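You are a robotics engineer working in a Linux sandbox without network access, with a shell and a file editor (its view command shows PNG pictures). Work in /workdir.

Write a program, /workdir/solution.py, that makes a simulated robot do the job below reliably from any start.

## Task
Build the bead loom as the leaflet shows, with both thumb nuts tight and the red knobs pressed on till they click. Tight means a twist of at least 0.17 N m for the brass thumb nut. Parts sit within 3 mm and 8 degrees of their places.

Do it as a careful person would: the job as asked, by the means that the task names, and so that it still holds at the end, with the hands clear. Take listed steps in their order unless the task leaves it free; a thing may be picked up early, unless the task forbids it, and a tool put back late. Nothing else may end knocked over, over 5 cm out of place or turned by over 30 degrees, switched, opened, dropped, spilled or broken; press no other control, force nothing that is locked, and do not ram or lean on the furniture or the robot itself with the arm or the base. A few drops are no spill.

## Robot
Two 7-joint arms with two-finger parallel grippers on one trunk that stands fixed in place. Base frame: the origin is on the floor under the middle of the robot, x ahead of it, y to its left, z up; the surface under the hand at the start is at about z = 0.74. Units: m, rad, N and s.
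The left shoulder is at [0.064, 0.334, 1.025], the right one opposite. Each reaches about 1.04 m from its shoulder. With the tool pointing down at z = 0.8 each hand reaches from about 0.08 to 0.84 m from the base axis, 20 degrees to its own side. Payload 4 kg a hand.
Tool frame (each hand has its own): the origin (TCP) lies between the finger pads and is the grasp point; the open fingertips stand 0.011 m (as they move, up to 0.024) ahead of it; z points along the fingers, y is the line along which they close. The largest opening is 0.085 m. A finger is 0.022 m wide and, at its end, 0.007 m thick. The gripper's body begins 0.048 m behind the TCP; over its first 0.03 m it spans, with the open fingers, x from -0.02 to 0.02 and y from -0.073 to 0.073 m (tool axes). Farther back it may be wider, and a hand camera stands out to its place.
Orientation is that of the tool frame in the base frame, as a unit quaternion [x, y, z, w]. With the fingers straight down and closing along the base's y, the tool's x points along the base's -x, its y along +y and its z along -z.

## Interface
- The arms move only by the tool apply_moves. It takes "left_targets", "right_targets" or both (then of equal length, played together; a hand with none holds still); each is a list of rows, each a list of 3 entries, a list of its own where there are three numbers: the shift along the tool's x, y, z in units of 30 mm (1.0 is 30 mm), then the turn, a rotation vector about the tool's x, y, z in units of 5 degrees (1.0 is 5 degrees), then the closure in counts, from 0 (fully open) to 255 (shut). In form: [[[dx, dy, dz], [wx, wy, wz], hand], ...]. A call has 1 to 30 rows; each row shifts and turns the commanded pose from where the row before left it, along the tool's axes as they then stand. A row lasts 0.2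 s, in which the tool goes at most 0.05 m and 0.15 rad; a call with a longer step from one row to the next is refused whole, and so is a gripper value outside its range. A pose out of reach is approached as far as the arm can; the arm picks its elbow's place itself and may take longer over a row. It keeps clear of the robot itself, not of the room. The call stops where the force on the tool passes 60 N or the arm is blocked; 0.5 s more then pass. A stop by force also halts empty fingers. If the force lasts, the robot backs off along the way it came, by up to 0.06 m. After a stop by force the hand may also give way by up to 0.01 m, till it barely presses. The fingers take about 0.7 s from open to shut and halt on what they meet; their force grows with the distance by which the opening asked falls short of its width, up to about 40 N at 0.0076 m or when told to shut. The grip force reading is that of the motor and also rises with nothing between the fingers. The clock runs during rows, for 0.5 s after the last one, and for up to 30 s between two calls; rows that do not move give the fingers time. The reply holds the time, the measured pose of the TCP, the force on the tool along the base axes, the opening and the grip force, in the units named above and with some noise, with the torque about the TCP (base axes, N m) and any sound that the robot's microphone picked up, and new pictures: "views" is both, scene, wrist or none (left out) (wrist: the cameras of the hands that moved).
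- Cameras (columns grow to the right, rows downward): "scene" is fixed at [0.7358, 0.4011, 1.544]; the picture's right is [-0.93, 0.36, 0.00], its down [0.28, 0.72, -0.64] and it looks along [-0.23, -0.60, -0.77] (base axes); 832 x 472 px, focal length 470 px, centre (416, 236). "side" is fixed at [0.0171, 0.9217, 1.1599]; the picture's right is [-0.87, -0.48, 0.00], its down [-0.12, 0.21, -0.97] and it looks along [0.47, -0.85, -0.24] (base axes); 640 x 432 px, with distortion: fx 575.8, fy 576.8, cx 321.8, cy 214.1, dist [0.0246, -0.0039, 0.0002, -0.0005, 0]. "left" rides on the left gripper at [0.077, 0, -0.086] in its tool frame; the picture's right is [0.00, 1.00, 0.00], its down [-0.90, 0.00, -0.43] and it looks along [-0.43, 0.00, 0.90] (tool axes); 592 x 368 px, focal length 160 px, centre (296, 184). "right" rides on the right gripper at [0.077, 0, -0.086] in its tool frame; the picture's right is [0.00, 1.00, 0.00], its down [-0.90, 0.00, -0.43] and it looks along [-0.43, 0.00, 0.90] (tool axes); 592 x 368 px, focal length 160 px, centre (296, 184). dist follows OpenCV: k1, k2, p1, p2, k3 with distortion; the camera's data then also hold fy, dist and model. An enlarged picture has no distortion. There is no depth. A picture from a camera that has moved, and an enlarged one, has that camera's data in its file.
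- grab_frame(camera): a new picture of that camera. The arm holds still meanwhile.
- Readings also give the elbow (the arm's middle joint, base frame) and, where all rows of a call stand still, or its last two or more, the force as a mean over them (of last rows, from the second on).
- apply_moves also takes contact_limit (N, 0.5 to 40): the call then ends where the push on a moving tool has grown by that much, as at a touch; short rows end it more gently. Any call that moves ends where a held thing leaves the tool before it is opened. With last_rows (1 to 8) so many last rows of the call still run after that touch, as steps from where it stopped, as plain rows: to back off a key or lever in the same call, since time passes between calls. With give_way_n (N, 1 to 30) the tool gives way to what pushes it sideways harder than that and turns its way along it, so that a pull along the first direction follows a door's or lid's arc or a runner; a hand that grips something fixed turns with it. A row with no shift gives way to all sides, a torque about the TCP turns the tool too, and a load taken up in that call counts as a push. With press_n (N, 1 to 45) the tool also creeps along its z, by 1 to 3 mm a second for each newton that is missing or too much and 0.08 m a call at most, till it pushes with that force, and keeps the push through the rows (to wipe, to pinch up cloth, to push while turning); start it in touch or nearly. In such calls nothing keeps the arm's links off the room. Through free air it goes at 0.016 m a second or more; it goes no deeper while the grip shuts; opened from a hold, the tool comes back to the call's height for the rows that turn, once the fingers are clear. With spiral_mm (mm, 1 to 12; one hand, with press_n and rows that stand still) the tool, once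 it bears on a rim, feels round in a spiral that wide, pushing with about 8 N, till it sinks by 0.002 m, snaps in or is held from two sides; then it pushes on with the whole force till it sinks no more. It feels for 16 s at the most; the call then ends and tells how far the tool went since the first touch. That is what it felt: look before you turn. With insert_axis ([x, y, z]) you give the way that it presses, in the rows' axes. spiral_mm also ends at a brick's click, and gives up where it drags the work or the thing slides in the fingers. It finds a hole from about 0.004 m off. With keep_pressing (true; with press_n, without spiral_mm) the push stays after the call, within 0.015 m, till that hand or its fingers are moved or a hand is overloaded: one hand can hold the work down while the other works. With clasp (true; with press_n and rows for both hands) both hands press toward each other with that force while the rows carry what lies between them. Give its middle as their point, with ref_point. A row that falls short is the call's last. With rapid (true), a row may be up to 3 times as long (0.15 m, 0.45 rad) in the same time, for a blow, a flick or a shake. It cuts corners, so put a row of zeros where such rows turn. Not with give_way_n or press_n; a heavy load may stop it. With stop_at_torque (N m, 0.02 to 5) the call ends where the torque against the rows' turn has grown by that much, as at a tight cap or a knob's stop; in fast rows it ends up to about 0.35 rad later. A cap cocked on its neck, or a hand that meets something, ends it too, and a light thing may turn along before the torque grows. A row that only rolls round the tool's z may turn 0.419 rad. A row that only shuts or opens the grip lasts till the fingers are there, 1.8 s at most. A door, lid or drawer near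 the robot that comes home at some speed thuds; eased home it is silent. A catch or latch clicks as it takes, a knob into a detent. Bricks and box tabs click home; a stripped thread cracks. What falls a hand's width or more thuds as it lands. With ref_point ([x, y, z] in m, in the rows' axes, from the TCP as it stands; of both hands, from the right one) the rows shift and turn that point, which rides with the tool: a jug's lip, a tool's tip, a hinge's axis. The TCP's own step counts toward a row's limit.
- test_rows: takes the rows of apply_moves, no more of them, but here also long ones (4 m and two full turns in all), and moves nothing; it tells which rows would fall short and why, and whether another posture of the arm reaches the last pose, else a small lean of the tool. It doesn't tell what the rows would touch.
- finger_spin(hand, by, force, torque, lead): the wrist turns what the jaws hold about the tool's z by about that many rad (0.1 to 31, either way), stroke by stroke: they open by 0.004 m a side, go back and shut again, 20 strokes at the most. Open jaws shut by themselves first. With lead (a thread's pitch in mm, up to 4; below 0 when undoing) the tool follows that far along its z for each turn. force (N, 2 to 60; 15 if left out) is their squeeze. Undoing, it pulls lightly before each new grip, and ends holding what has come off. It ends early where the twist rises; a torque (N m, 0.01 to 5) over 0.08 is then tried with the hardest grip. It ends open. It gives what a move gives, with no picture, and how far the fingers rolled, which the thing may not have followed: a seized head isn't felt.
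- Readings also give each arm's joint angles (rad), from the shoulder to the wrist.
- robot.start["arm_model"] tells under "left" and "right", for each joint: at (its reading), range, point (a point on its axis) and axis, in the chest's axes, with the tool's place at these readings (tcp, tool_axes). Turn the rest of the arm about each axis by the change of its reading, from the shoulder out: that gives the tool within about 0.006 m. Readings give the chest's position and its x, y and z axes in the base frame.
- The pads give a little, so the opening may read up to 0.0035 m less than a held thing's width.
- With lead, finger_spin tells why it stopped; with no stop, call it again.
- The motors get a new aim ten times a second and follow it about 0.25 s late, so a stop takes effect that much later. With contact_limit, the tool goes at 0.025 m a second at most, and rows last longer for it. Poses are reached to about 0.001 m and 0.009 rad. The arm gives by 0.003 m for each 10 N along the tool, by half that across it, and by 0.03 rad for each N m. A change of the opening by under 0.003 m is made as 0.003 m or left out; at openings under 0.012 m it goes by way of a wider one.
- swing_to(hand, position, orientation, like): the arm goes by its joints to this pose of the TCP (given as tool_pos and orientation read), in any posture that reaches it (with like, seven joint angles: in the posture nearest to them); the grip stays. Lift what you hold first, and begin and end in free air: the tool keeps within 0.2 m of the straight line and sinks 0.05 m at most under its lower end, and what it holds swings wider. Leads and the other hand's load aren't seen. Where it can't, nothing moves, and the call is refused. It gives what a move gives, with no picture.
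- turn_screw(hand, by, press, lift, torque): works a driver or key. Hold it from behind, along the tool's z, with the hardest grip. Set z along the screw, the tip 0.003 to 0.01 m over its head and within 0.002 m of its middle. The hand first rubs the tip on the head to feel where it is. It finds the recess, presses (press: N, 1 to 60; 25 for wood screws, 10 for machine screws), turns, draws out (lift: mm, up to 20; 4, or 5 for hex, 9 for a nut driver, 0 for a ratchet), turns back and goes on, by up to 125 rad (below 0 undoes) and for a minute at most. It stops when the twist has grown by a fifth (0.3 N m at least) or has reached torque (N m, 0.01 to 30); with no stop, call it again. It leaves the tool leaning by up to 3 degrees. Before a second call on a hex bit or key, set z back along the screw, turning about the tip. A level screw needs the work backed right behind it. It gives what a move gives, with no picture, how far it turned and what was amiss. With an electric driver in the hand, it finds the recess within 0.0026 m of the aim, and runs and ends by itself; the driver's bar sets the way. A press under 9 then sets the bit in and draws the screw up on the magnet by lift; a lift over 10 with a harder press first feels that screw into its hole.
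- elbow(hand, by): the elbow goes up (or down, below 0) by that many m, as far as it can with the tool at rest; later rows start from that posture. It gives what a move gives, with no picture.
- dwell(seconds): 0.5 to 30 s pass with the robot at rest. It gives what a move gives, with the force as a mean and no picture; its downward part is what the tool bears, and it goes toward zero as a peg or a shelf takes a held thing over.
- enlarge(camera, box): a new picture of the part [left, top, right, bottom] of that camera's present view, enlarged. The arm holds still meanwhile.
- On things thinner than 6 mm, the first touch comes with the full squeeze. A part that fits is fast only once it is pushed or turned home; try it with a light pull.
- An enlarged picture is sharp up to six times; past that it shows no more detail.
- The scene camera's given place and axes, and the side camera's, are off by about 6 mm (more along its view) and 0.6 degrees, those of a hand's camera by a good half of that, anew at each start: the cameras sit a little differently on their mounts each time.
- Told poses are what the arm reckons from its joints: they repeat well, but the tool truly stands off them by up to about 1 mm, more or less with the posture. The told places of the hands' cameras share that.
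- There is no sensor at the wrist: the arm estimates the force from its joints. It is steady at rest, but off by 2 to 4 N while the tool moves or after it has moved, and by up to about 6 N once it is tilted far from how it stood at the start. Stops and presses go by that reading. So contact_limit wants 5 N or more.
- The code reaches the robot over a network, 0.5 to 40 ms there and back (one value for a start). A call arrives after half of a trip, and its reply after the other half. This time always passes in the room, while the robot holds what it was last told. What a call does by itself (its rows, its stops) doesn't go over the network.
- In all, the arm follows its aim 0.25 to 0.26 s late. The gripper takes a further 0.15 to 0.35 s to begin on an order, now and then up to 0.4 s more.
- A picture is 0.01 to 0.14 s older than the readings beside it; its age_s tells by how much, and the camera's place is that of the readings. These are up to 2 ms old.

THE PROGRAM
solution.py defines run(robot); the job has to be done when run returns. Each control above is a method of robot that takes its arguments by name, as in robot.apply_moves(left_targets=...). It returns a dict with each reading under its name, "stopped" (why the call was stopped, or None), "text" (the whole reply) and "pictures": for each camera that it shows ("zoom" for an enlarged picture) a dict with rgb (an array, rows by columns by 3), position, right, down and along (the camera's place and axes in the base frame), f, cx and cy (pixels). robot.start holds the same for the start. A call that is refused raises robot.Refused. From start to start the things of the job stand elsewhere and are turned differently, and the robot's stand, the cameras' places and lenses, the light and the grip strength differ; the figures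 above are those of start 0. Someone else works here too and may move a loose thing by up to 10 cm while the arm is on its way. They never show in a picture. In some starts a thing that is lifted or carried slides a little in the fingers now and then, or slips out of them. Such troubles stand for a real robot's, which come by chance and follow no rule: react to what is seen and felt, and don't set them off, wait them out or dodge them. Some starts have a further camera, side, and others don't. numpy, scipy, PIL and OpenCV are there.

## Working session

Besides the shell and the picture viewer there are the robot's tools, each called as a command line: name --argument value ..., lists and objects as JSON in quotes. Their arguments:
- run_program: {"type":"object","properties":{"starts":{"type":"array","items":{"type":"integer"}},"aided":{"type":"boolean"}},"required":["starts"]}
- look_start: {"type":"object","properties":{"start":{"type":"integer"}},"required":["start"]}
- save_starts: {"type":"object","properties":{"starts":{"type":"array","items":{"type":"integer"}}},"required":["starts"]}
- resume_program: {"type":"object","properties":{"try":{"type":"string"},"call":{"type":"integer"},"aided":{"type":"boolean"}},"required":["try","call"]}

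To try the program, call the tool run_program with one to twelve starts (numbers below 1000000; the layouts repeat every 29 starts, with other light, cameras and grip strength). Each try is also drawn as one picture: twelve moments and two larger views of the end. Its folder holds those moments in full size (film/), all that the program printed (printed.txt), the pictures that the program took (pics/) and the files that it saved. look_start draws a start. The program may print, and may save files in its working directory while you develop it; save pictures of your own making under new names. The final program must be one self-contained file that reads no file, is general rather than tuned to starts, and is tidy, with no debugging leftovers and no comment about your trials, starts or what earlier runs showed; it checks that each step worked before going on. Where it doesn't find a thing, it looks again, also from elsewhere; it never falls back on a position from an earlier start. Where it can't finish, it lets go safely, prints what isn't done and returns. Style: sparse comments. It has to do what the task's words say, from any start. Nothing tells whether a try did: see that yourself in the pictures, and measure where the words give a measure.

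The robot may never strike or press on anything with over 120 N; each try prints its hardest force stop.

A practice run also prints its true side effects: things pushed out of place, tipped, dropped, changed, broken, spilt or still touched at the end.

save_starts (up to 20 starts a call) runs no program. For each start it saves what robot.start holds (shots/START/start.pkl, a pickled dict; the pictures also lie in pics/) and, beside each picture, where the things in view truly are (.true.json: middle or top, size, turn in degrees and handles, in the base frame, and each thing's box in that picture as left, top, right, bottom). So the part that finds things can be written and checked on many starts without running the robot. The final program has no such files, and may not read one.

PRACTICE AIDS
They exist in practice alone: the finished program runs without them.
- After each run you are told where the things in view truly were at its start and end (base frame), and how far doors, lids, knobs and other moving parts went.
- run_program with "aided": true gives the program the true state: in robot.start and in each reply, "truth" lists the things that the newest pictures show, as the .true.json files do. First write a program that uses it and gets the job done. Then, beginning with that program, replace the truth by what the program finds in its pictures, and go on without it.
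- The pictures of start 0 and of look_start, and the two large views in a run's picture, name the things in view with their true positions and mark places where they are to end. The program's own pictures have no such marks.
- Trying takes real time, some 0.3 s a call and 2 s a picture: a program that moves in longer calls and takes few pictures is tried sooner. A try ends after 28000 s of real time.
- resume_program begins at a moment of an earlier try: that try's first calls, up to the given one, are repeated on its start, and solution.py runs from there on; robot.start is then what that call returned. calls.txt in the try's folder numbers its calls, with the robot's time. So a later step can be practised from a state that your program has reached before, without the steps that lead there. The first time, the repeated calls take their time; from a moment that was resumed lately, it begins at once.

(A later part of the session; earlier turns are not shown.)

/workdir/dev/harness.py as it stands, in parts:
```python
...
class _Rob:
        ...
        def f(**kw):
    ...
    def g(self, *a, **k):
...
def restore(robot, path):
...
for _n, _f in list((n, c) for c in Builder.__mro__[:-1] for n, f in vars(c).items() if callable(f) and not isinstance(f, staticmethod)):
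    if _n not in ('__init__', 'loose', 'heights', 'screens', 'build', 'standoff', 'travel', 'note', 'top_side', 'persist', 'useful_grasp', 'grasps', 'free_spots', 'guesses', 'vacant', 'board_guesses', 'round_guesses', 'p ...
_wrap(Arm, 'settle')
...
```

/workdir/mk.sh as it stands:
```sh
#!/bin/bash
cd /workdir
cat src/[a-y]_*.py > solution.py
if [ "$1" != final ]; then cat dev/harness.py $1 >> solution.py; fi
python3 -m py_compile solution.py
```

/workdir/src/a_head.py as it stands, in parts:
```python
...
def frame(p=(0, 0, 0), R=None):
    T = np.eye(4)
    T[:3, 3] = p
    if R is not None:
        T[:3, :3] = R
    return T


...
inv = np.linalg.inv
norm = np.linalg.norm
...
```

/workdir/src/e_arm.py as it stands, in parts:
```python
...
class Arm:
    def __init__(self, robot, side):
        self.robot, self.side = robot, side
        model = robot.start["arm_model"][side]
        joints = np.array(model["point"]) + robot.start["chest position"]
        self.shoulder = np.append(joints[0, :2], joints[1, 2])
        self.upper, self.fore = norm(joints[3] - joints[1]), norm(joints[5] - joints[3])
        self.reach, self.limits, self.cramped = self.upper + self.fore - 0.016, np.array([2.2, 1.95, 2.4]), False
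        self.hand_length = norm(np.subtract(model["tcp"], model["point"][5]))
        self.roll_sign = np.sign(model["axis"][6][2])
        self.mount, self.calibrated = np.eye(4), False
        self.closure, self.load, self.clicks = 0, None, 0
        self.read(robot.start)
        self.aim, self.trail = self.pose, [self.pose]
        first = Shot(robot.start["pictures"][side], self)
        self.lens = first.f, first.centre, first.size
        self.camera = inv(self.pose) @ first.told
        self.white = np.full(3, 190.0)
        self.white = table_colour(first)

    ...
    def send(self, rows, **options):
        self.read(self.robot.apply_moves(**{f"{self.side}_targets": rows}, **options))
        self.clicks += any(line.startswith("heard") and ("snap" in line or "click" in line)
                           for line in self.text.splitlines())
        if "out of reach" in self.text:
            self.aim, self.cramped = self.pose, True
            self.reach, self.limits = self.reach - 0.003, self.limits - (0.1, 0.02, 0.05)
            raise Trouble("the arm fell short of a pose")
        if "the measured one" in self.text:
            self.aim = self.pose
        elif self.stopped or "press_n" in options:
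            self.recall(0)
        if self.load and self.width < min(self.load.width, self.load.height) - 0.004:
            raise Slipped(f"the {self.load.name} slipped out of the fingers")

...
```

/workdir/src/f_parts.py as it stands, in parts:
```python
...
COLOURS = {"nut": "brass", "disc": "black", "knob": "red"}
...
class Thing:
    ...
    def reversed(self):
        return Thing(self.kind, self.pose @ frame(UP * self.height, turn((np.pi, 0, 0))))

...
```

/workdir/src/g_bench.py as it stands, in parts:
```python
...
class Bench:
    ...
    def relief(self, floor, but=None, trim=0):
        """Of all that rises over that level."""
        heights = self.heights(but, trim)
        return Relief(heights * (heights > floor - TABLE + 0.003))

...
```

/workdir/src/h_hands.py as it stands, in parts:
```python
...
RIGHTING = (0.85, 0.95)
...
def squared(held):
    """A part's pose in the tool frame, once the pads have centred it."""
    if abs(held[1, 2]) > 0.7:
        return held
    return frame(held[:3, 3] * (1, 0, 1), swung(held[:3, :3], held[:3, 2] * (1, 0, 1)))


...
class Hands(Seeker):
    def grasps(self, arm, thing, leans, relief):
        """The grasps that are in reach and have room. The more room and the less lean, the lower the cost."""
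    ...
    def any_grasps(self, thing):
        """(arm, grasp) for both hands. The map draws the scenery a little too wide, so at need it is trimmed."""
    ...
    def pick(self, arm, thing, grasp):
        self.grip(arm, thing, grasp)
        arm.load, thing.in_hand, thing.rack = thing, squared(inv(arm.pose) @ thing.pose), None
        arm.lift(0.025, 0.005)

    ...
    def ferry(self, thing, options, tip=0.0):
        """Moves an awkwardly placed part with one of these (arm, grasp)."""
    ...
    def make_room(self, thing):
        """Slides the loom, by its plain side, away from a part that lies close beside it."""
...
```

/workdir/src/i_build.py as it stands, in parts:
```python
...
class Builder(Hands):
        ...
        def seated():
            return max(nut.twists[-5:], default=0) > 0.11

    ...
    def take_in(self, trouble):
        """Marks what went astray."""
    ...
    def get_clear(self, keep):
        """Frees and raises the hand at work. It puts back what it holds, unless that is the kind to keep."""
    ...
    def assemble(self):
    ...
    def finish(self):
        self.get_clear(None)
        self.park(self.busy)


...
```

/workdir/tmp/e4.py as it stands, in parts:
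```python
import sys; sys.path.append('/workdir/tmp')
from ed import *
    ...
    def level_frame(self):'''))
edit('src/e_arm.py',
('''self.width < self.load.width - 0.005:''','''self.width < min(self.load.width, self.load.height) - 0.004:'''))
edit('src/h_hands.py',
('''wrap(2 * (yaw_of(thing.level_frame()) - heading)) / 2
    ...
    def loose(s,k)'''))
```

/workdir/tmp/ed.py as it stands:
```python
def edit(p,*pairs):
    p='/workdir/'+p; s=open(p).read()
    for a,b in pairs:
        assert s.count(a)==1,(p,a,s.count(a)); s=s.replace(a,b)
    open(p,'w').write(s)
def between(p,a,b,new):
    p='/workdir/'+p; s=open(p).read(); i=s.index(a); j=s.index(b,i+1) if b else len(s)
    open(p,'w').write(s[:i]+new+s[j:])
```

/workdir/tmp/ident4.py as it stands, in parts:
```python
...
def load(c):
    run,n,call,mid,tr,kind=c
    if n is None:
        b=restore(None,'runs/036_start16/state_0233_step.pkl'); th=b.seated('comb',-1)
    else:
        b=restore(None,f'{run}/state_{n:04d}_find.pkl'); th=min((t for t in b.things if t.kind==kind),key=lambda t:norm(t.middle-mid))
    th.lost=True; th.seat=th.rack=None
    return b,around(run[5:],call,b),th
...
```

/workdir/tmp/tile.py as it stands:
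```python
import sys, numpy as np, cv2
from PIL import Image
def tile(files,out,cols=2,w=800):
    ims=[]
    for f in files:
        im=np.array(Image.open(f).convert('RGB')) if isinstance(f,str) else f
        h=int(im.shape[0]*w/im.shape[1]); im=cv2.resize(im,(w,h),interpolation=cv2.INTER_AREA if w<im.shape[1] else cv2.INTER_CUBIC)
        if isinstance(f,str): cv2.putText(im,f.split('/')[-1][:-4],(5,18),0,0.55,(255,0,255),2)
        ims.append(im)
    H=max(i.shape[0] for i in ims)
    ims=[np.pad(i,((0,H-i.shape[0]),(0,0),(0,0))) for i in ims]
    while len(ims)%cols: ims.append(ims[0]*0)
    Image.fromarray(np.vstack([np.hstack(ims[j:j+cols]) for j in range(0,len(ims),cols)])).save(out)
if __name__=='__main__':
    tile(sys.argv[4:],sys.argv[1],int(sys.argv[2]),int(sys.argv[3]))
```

```bash
cd /workdir; cat > tmp/e5.py <<'E'
import sys; sys.path.append('/workdir/tmp')
from ed import *
edit('src/e_arm.py',
('''self.width < min(self.load.width, self.load.height) - 0.004:''','''self.width < self.load_width - 0.005:'''),
('''self.closure, self.load, self.clicks = 0, None, 0''','''self.closure, self.load, self.load_width, self.clicks = 0, None, 0.0, 0'''))
edit('src/h_hands.py',
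('''        arm.load, thing.in_hand, thing.rack = thing, squared(inv(arm.pose) @ thing.pose), None
''','''        arm.load, arm.load_width = thing, arm.width
        thing.in_hand, thing.rack = squared(inv(arm.pose) @ thing.pose), None
'''))
edit('dev/harness.py',("'grip_nut', ","'grip_nut', 'grip', "))
E
python3 tmp/e5.py; python3 tmp/brief.py 054_start13{6,7,8} 054_start14{0,1,2}; ls runs/054_start138/state*step*; grep -A17 -m1 '^.55.      plain' runs/054_start138/log.txt | cut -c1-70
```

```text
054_start136        | 241 plain 0: spiral[-2.3,-0.1,-8.2]  | 282 nut -1: held tw.19 tw.26 tw.25  | 472 nut 1: held tw.17 tw.23 tw.34 tw.22 tw.31    | 733 knob -1: snap  | 777 knob 1: snap
054_start137         | 292 nut -1: held tw.14 tw.17 tw.25 tw.21 tw.1 tw.19 tw.29  | 504 nut 1: held tw.18 tw.23 tw.15 tw.29 tw.37   | 737 disc 1: ferry  | 805 knob -1: snap  | 842 knob 1: snap
054_start138         | 281 nut -1: held tw.17 tw.19 tw.27 tw.3  | 494 nut 1: held tw.21 tw.27 tw.28    | 772 knob -1: snap  | 807 knob 1: spiral[2.2,-0.6,-10.8] snap
054_start140         | 273 nut -1: ! Lost thumb nut  | 296 nut -1: held tw.26 tw.13 tw.3  | 509 nut 1: held tw.09 tw.15 tw.13 tw.16 tw.33 tw.21 tw.16 tw.18 tw.18 tw.17 tw.2 tw.22 tw.17 tw.14 tw.13 tw.19 tw.26    | 828 knob -1: snap  | 869 knob 1: snap
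054_start141         | 286 nut -1: held tw.18 tw.15 tw.11 tw.15 tw.23 tw.28 tw.35  | 471 nut 1: held tw.11 tw.24 tw.3 tw.28    | 759 knob -1: snap  | 795 knob 1: snap
054_start142   | 86 spacer 1: loom(1.6,0.4,-1.0)       | 292 nut -1: held tw.1 tw.15 tw.28 tw.25  | 486 nut 1: held tw.41    | 731 knob -1: snap  | 773 knob 1: snap
runs/054_start138/state_0090_step.pkl
runs/054_start138/state_0123_step.pkl
runs/054_start138/state_0153_step.pkl
runs/054_start138/state_0181_step.pkl
runs/054_start138/state_0208_step.pkl
runs/054_start138/state_0239_step.pkl
runs/054_start138/state_0281_step.pkl
runs/054_start138/state_0494_step.pkl
runs/054_start138/state_0705_step.pkl
runs/054_start138/state_0744_step.pkl
runs/054_start138/state_0772_step.pkl
runs/054_start138/state_0807_step.pkl
runs/054_start138/state_0847_step.pkl
```

```bash
cd /workdir; cat > dev/s.py <<'E'
def main(robot):
    b = restore(robot, '/workdir/runs/054_start138/state_0281_step.pkl')
    board = b.seated('plain', 0)
    def attempt(f):
        try: f()
        except Trouble as e:
            b.take_in(e); b.get_clear(None)
    for side in (1, -1):
        attempt(lambda: b.make_room(Thing('nut', b.loom.pose @ frame((0.02, side * 0.045, 0)))))
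    def stage(kind):
        t = min(b.loose(kind), key=lambda t: norm(t.middle - b.right.shoulder))
        opts = lambda: [(b.right, g) for g in b.grasps(b.right, t, RIGHTING, b.relief(t.underside, t))]
        b.ferry(t, opts(), -np.pi / 2)
        face = [(a, g) for a, g in b.any_grasps(t) if g.cost > 20]
        b.ferry(t, [o for o in face if o[0] is b.left and kind == 'disc'] or face)
        if kind == 'knob':
            t.pose = t.reversed().pose
            if not b.ferry(t, opts(), -np.pi / 2):
                b.ferry(t, b.any_grasps(t)); t.pose = t.reversed().pose
                b.ferry(t, opts(), -np.pi / 2)
    for kind in COLOURS: attempt(lambda: stage(kind))
    b.assemble()
    b.finish()
E
./mk.sh dev/s.py
```

```text
(no output)
```

resume_program --try "054_start138" --call 281

```text
start 138: the program ran to its end; ended at 1927 s after 892 calls; force stops 0; side effects: none; picture: runs/055_start138/film.png
truly, at the start (base frame, m): bolted loom side middle [0.476, -0.139, 0.801], turned -76.0 degrees; plain loom side middle [0.72, -0.172, 0.746], turned 96.0 degrees; oak spacer tube middle [0.722, 0.01, 0.8], turned -90.0 degrees; spring comb middle [0.664, 0.011, 0.8], turned -90.0 degrees; warp roller middle [0.606, 0.011, 0.812], turned -90.0 degrees; black ratchet disc middle [0.494, 0.118, 0.744], turned 10.0 degrees; oak spacer tube middle [0.59, -0.388, 0.8], turned -106.0 degrees; spring comb middle [0.534, -0.373, 0.8], turned -106.0 degrees; warp roller middle [0.478, -0.357, 0.812], turned -106.0 degrees; black ratchet disc middle [0.661, -0.401, 0.744], turned 92.0 degrees; brass thumb nut middle [0.607, 0.142, 0.745], turned 132.0 degrees; red roller knob middle [0.671, 0.101, 0.75], turned -170.0 degrees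; brass thumb nut middle [0.627, -0.149, 0.745], turned 94.0 degrees; red roller knob middle [0.817, -0.413, 0.75], turned -36.0 degrees; teal cord reel middle [0.487, 0.42, 0.757], turned -90.0 degrees; white pot lid middle [0.397, 0.445, 0.745], turned -90.0 degrees
truly, at the end (base frame, m): bolted loom side middle [0.472, -0.133, 0.801], turned -82.0 degrees; plain loom side middle [0.472, -0.134, 0.838], turned -82.0 degrees; oak spacer tube middle [0.466, -0.172, 0.792], turned -96.0 degrees; spring comb middle [0.497, -0.204, 0.792], turned -126.0 degrees; warp roller middle [0.483, -0.242, 0.804], turned -67.0 degrees; black ratchet disc middle [0.452, -0.026, 0.848], turned 6.0 degrees; oak spacer tube middle [0.456, -0.097, 0.792], turned -109.0 degrees; spring comb middle [0.475, -0.058, 0.792], turned -65.0 degrees; warp roller middle [0.452, -0.026, 0.804], turned -110.0 degrees; black ratchet disc middle [0.483, -0.242, 0.848], turned 113.0 degrees; brass thumb nut middle [0.455, -0.097, 0.849], turned 106.0 degrees; red roller knob middle [0.452, -0.026, 0.864], turned -161.0 degrees; brass thumb nut middle [0.466, -0.172, 0.849], turned 25.0 degrees; red roller knob middle [0.483, -0.242, 0.864], turned 41.0 degrees; white pot lid middle [0.397, 0.445, 0.745], turned -90.0 degrees; teal cord reel middle [0.487, 0.42, 0.757], turned -90.0 degrees
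real 2153 s; ['1032:inspect:the knob is upside down']
```

```bash
cd /workdir; python3 tmp/brief.py 055_start138; grep 'make_room\|pick \|right_way\|set_down\|  > \|!!!\|in_hand.*w 0.0[01]' runs/055_start138/log.txt | grep -v 'stop_at_torque' | cut -c1-170; grep -A3 'inspect plain' runs/055_start138/log.txt | grep fit | cut -c1-150
```

```text
055_start138  | 510 nut -1: held tw.26 tw.23 tw.28  | 716 nut 1: ferry held tw.18 tw.21 tw.26 tw.32   | 983 disc 1: ferry  | 1029 knob -1: ! Lost knob is upside down  | 1049 knob -1: ferry ferry snap  | 1131 knob 1: spiral[2.3,-3.4,-10.8] snap
[281] make_room nut[ 525. -146.  746.]
[292] make_room nut[ 379. -165.  746.]
[303]  pick right nut[ 627. -148.  746.] (7.297,5.236,0.85,0,0.014,0.015)
[313]  set_down right [ 610.5 -185.5  752.8] yaw -174.5 ax [-96. 995.]
[334]    right_way_round  nut[ 605. -180.  752.][-0.12  0.99  0.  ] 
[334]  pick right nut[ 605. -180.  752.][-0.12  0.99  0.  ] (22.73,6.4,-0.1,0,0.014,0.025)
[346]   in_hand [ 0.3  5.3 16. ] yaw 1.9 ax [    2. -1000.] w 0.0108
[346]  set_down right [ 611.4 -185.3  752.8] yaw 15.3 ax [-263.  965.]
[367]    right_way_round  nut[ 610. -181.  752.][-0.27  0.96 -0.  ] 
[367]  pick right disc[ 662. -401.  745.] (9.5,1.484,0.85,0,0.007,0.01)
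[377]  set_down right [ 690.4 -384.5  756.3] yaw 5.7 ax [-100.  995.]
[398]    right_way_round  disc[ 692. -379.  756.][-0.11  0.99  0.  ] 
[398]  pick right disc[ 692. -379.  756.][-0.11  0.99  0.  ] (22.23,6.396,-1.11e-16,0,0.014,0.025)
[408]   in_hand [ 0.5  4.5 15.1] yaw 2.8 ax [    6. -1000.] w 0.0088
[408]  set_down right [ 689.8 -364.5  756.3] yaw -2.7 ax [ 47. 999.]
[429]    right_way_round  disc[ 692. -359.  756.][0.04 1.   0.  ] 
[429]  pick right knob[671. 102. 750.] (6.597,6.021,0.85,0,0.014,0.025)
[440]  set_down right [535.   51.3 753.3] yaw -150.1 ax [-499.  867.]
[462]    right_way_round  knob[534.  64. 753.][-0.49  0.87  0.  ] 
[462]  pick right knob[534.  64. 753.][-0.49  0.87  0.  ] (22.77,6.793,-1.11e-16,0,0.014,0.015)
[473]   in_hand [ 0.1  9.8 14.5] yaw -75.9 ax [    4. -1000.] w 0.0196
[473]  set_down right [536.4  52.3 753.3] yaw 39.7 ax [-639.  769.]
[494]    right_way_round  knob[530.  60. 753.][-0.64  0.76  0.  ] 
[494]  pick right knob[530.  60. 753.][ 0.64 -0.76 -0.  ] (8.062,2.271,0.85,0,0.014,0.01)
[504]  set_down right [530.   60.  740.3] yaw -60.1 ax [ 0. -0.]
[510]    pick right nut[606. 143. 746.] (2.854,0.6981,0.125,0,0.014,0.025)
[716]     pick right nut[ 610. -181.  752.][-0.27  0.96 -0.  ] (7.393,4.985,0.85,0,0.014,0.015)
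[729]     set_down right [ 610.  -180.   740.3] yaw -84.5 ax [ 0. -0.]
[734]    pick right nut[ 610. -180.  746.] (2.229,0.2618,0,0,0.014,0.025)
[947]    pick right disc[494. 119. 745.] (2.281,1.396,0,0,0.014,0.025)
[983]     pick right disc[ 692. -359.  756.][0.04 1.   0.  ] (6.859,4.673,0.85,0,0.014,0.025)
[994]     set_down right [ 690.  -380.   740.3] yaw 95.3 ax [ 0. -0.]
[999]    pick right disc[ 690. -380.  745.] (2.229,6.196,0,0,0.014,0.025)
[1029]    pick right knob[530.  60. 750.] (2.256,0.2618,0,0,0.014,0.025)
[1032]      !!! Lost the knob is upside down
[1049]   right_way_round  knob[532.  60. 751.][ 0. -0. -1.] 
[1049]     pick right knob[532.  60. 751.][ 0. -0. -1.] (6.74,5.672,0.85,0,0.014,0.025)
[1059]     set_down right [524.6 108.4 753.3] yaw -147.3 ax [ 540. -842.]
[1080]       right_way_round  knob[530. 101. 753.][-0.53  0.85  0.  ] 
[1080]     pick right knob[531.  99. 753.][ 0.53 -0.85 -0.  ] (6.778,2.132,0.85,0,0.014,0.025)
[1090]     set_down right [530.  100.  740.3] yaw -57.3 ax [ 0. -0.]
[1095]    pick right knob[530. 100. 750.] (2.229,0.6981,0,0,0.014,0.025)
[1130]     > apply_moves {} ['heard: snap'] t 1854.5 [0.4527, -0.0253, 0.8982] F [-5.7, -2.2, 22.2] T [-0.12, -0.24, 0.25] w 0.0
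[1131]    pick right knob[ 818. -412.  750.] (11.95,4.102,-0.375,0,0.014,0.0025)
[1157]      > apply_moves {'press_n': 10, 'spiral_mm': 3} ['the right tool went since the first touch: [0.0023, -0.0034, -0.0108]', 'stopped in row 3 (right hand): it san
[1169]     > apply_moves {} ['heard: snap'] t 1920.4 [0.4826, -0.2415, 0.8982] F [-4.8, 0.7, 16.0] T [-0.08, -0.06, 0.2] w 0.0
[284]   fit plain #0 share 0.90 n 389 [ 478.3 -135.4  832. ] yaw -77.0 ax [0. 0.] d [-0.46 -0.18 -0.32] [-0.  0. -3.]
[287]   fit plain #1 share 0.87 n 312 [ 478.2 -135.4  832. ] yaw -77.0 ax [ 0. -0.] d [-0.44  0.12 -0.38] [-0.  0.  3.]
[295]   fit plain #2 share 0.89 n 380 [ 419.2 -134.6  832.1] yaw -76.8 ax [ 0. -0.] d [-0.43 -0.09 -0.29] [-0.  0.  3.]
[298]   fit plain #3 share 0.86 n 311 [ 419.  -134.7  832. ] yaw -76.8 ax [ 0. -0.] d [-0.47 -0.03 -0.33] [0. 0. 3.]
```

```bash
cd /workdir; awk -F'[][]' '($2>=1131)' runs/055_start138/log.txt | cut -c1-190; cd runs/055_start138; python3 ../../tmp/tile.py /workdir/tmp/o.jpg 2 700 $(ls dbg*c11[345]?.jpg | sort -t_ -k2 -n | tail -6)
```

```text
[1131] step knob 1
[1131]  put_on knob 1
[1131]   fetch knob
[1131]    pick right knob[ 818. -412.  750.] (11.95,4.102,-0.375,0,0.014,0.0025)
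[1133]     inspect knob[ 818. -412.  750.] 10
[1134]      fit knob #1042 share 0.78 n 92 [ 817.3 -411.9  740.3] yaw 0.8 ax [-0. -0.] d [ 0.21  0.14 -0.08] [ 0. -0. 15.]
[1136]     inspect knob[ 817. -412.  750.] 3
[1137]      fit knob #1043 share 0.84 n 104 [ 816.9 -412.4  740.6] yaw 0.8 ax [-0. -0.] d [-0.21 -0.32  0.32] [ 0. -0.  0.]
[1138]     settle [ 815.  -415.2  770.5] yaw -125.0 ax [210. 300.] .. 0.0006
[1139]      miss [[-0.3, -0.49, 0.33]] rot [ 2. -1. -6.] F [-1.   1.5 -0.2]
[1141]     in_hand [ 8.2 -0.  28.7] yaw -123.6 ax [-364.    0.] w 0.026
[1141]   placing [109.  -5. 115.] yaw 0.0 ax [0. 0.]
[1141]    -> [109.  -5. 115.] yaw 160.0 ax [0. 0.]
[1141]   line_up [109.  -5. 115.] yaw 160.0 ax [0. 0.]
[1142]    measure_held
[1143]     fit knob #1044 share 0.75 n 55 [ 489.8 -251.   894.9] yaw 78.5 ax [-3. -3.] d [ 0.01 -0.01 -0.16] [-0. -0.  0.]
[1143]     fit knob #1045 share 0.73 n 55 [ 489.8 -251.1  895. ] yaw 78.5 ax [-3. -3.] d [-0.62 -0.9   0.49] [ 0. -0.  0.]
[1143]     in_hand [ 8.   0.3 28.3] yaw -123.6 ax [-364.    0.] w 0.026
[1143]    measure_loom 0.109
[1144]     fit plain #1046 share 0.81 n 164 [ 471.7 -133.1  832.3] yaw -81.9 ax [-0. -0.] d [ 0.16 -0.   -0.04] [0. 0. 1.]
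[1146]    sight knob [109.  -5. 115.] yaw 160.0 ax [0. 0.]
[1147]     fit x #1047 share 0.60 n 91 [ 481.9 -241.   740.3] yaw -81.9 ax [ 0. -0.] d [-0.01 -0.15  0.  ] [-0.  0. -0.]
[1147]     -> [ 481.9 -241.   855.3] yaw 78.1 ax [ 0. -0.]
[1148]    measure_held
[1149]     fit knob #1048 share 0.75 n 56 [ 482.1 -240.2  891.2] yaw 78.5 ax [-3. -3.] d [-0.03  0.02 -0.13] [-0. -0.  0.]
[1149]     fit knob #1049 share 0.84 n 55 [ 482.5 -240.7  891.8] yaw 78.5 ax [-3. -3.] d [-0.2  -0.18  0.17] [0. 0. 0.]
[1149]     in_hand [ 8.7  0.3 27.8] yaw -123.7 ax [-364.   -0.] w 0.026
[1149]    settle [ 483.5 -242.3  899.4] yaw -47.4 ax [-246.  268.] ..
[1154]     miss [[0.02, -0.02, -0.26]] rot [-4.  3.  3.] F [ 0.1  0.5 -1.5]
[1154]    -> [ 481.9 -241.   855.3] yaw 78.1 ax [ 0. -0.]
[1154]   slide_home [ 481.9 -241.   855.3] yaw 78.1 ax [ 0. -0.]
[1157]      > apply_moves {'press_n': 10, 'spiral_mm': 3} ['the right tool went since the first touch: [0.0023, -0.0034, -0.0108]', 'stopped in row 3 (right hand): it sank and bears again, o
[1159]    -> True
[1159]   let_go right
[1162]   -> knob[ 482. -242.  865.]
[1162]  press_on knob[ 482. -242.  865.]
[1162]   fingertips_on ..
[1162]    -> [ 482.1 -241.8  899.1] yaw 10.0 ax [0. 0.]
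[1169]     > apply_moves {} ['heard: snap'] t 1920.4 [0.4826, -0.2415, 0.8982] F [-4.8, 0.7, 16.0] T [-0.08, -0.06, 0.2] w 0.0
[1170] finish
[1170]  get_clear None
[1171]  park right
```

View /workdir/tmp/o.jpg

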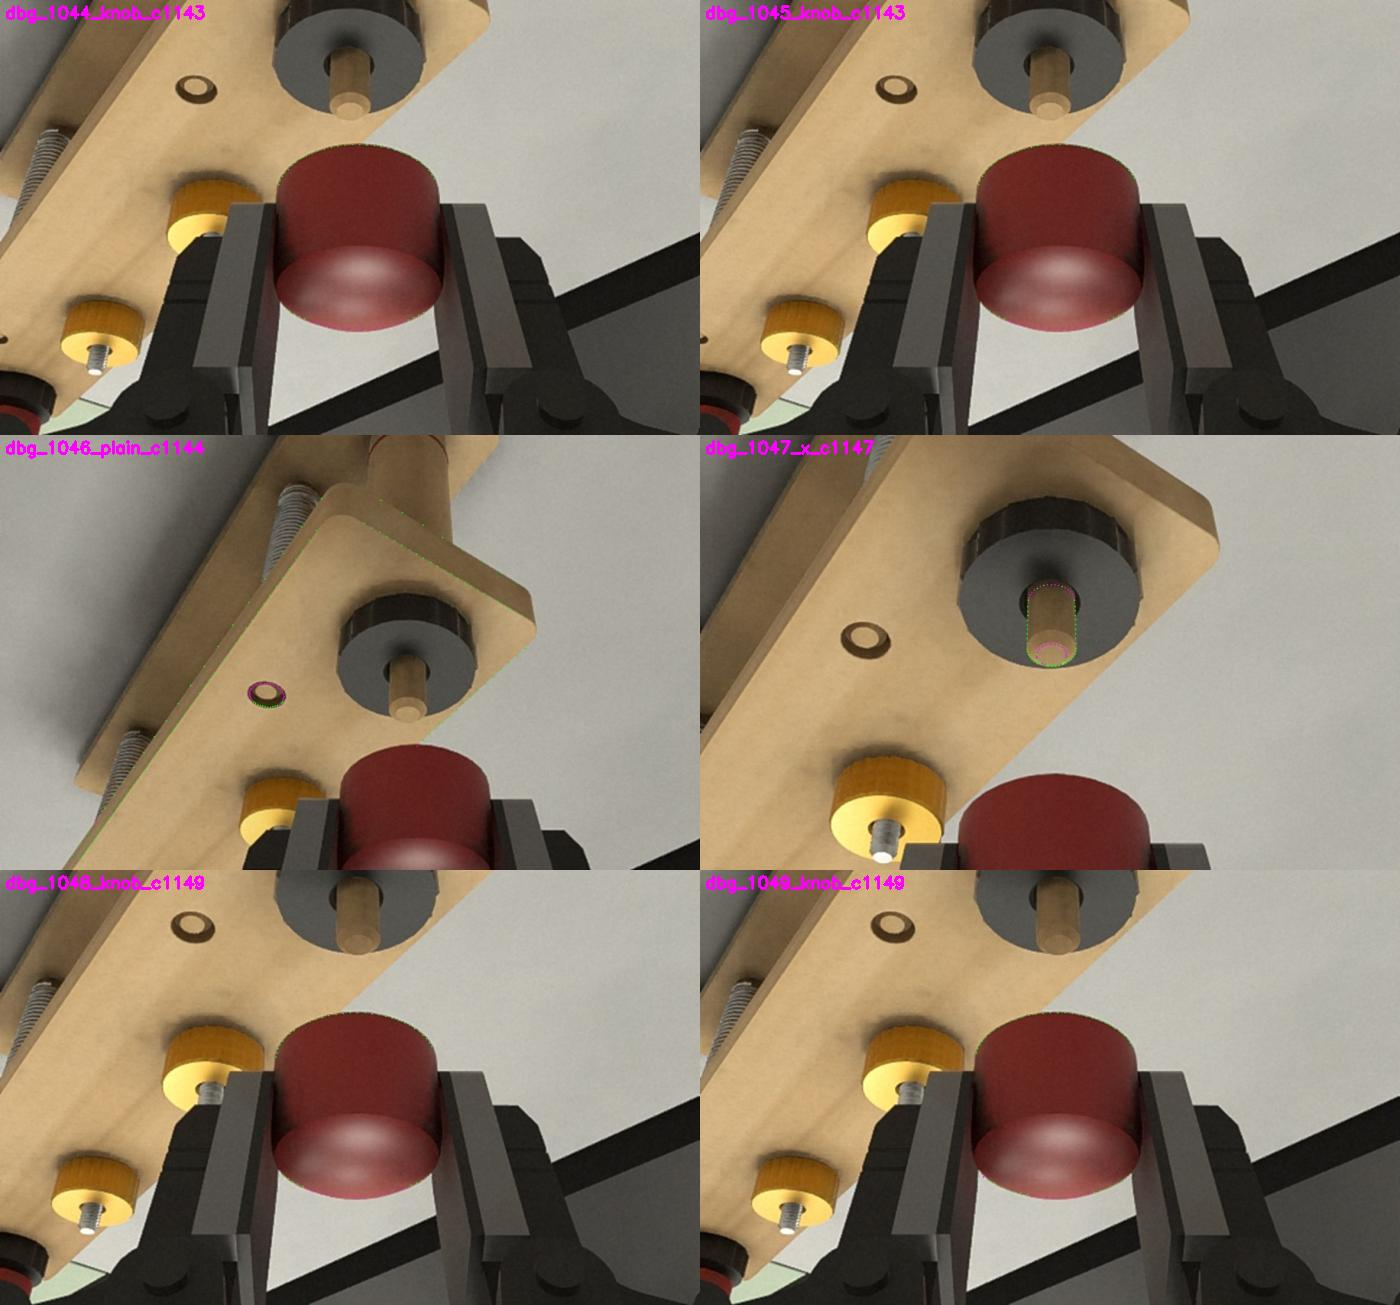

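```bash
cd /workdir; rm -rf src_v9; cp -r src src_v9; awk 'length>120' src/*.py; ./mk.sh; df -h /workdir | tail -1
```

```text
/dev/vda        252G   13G   69G  17% /
```

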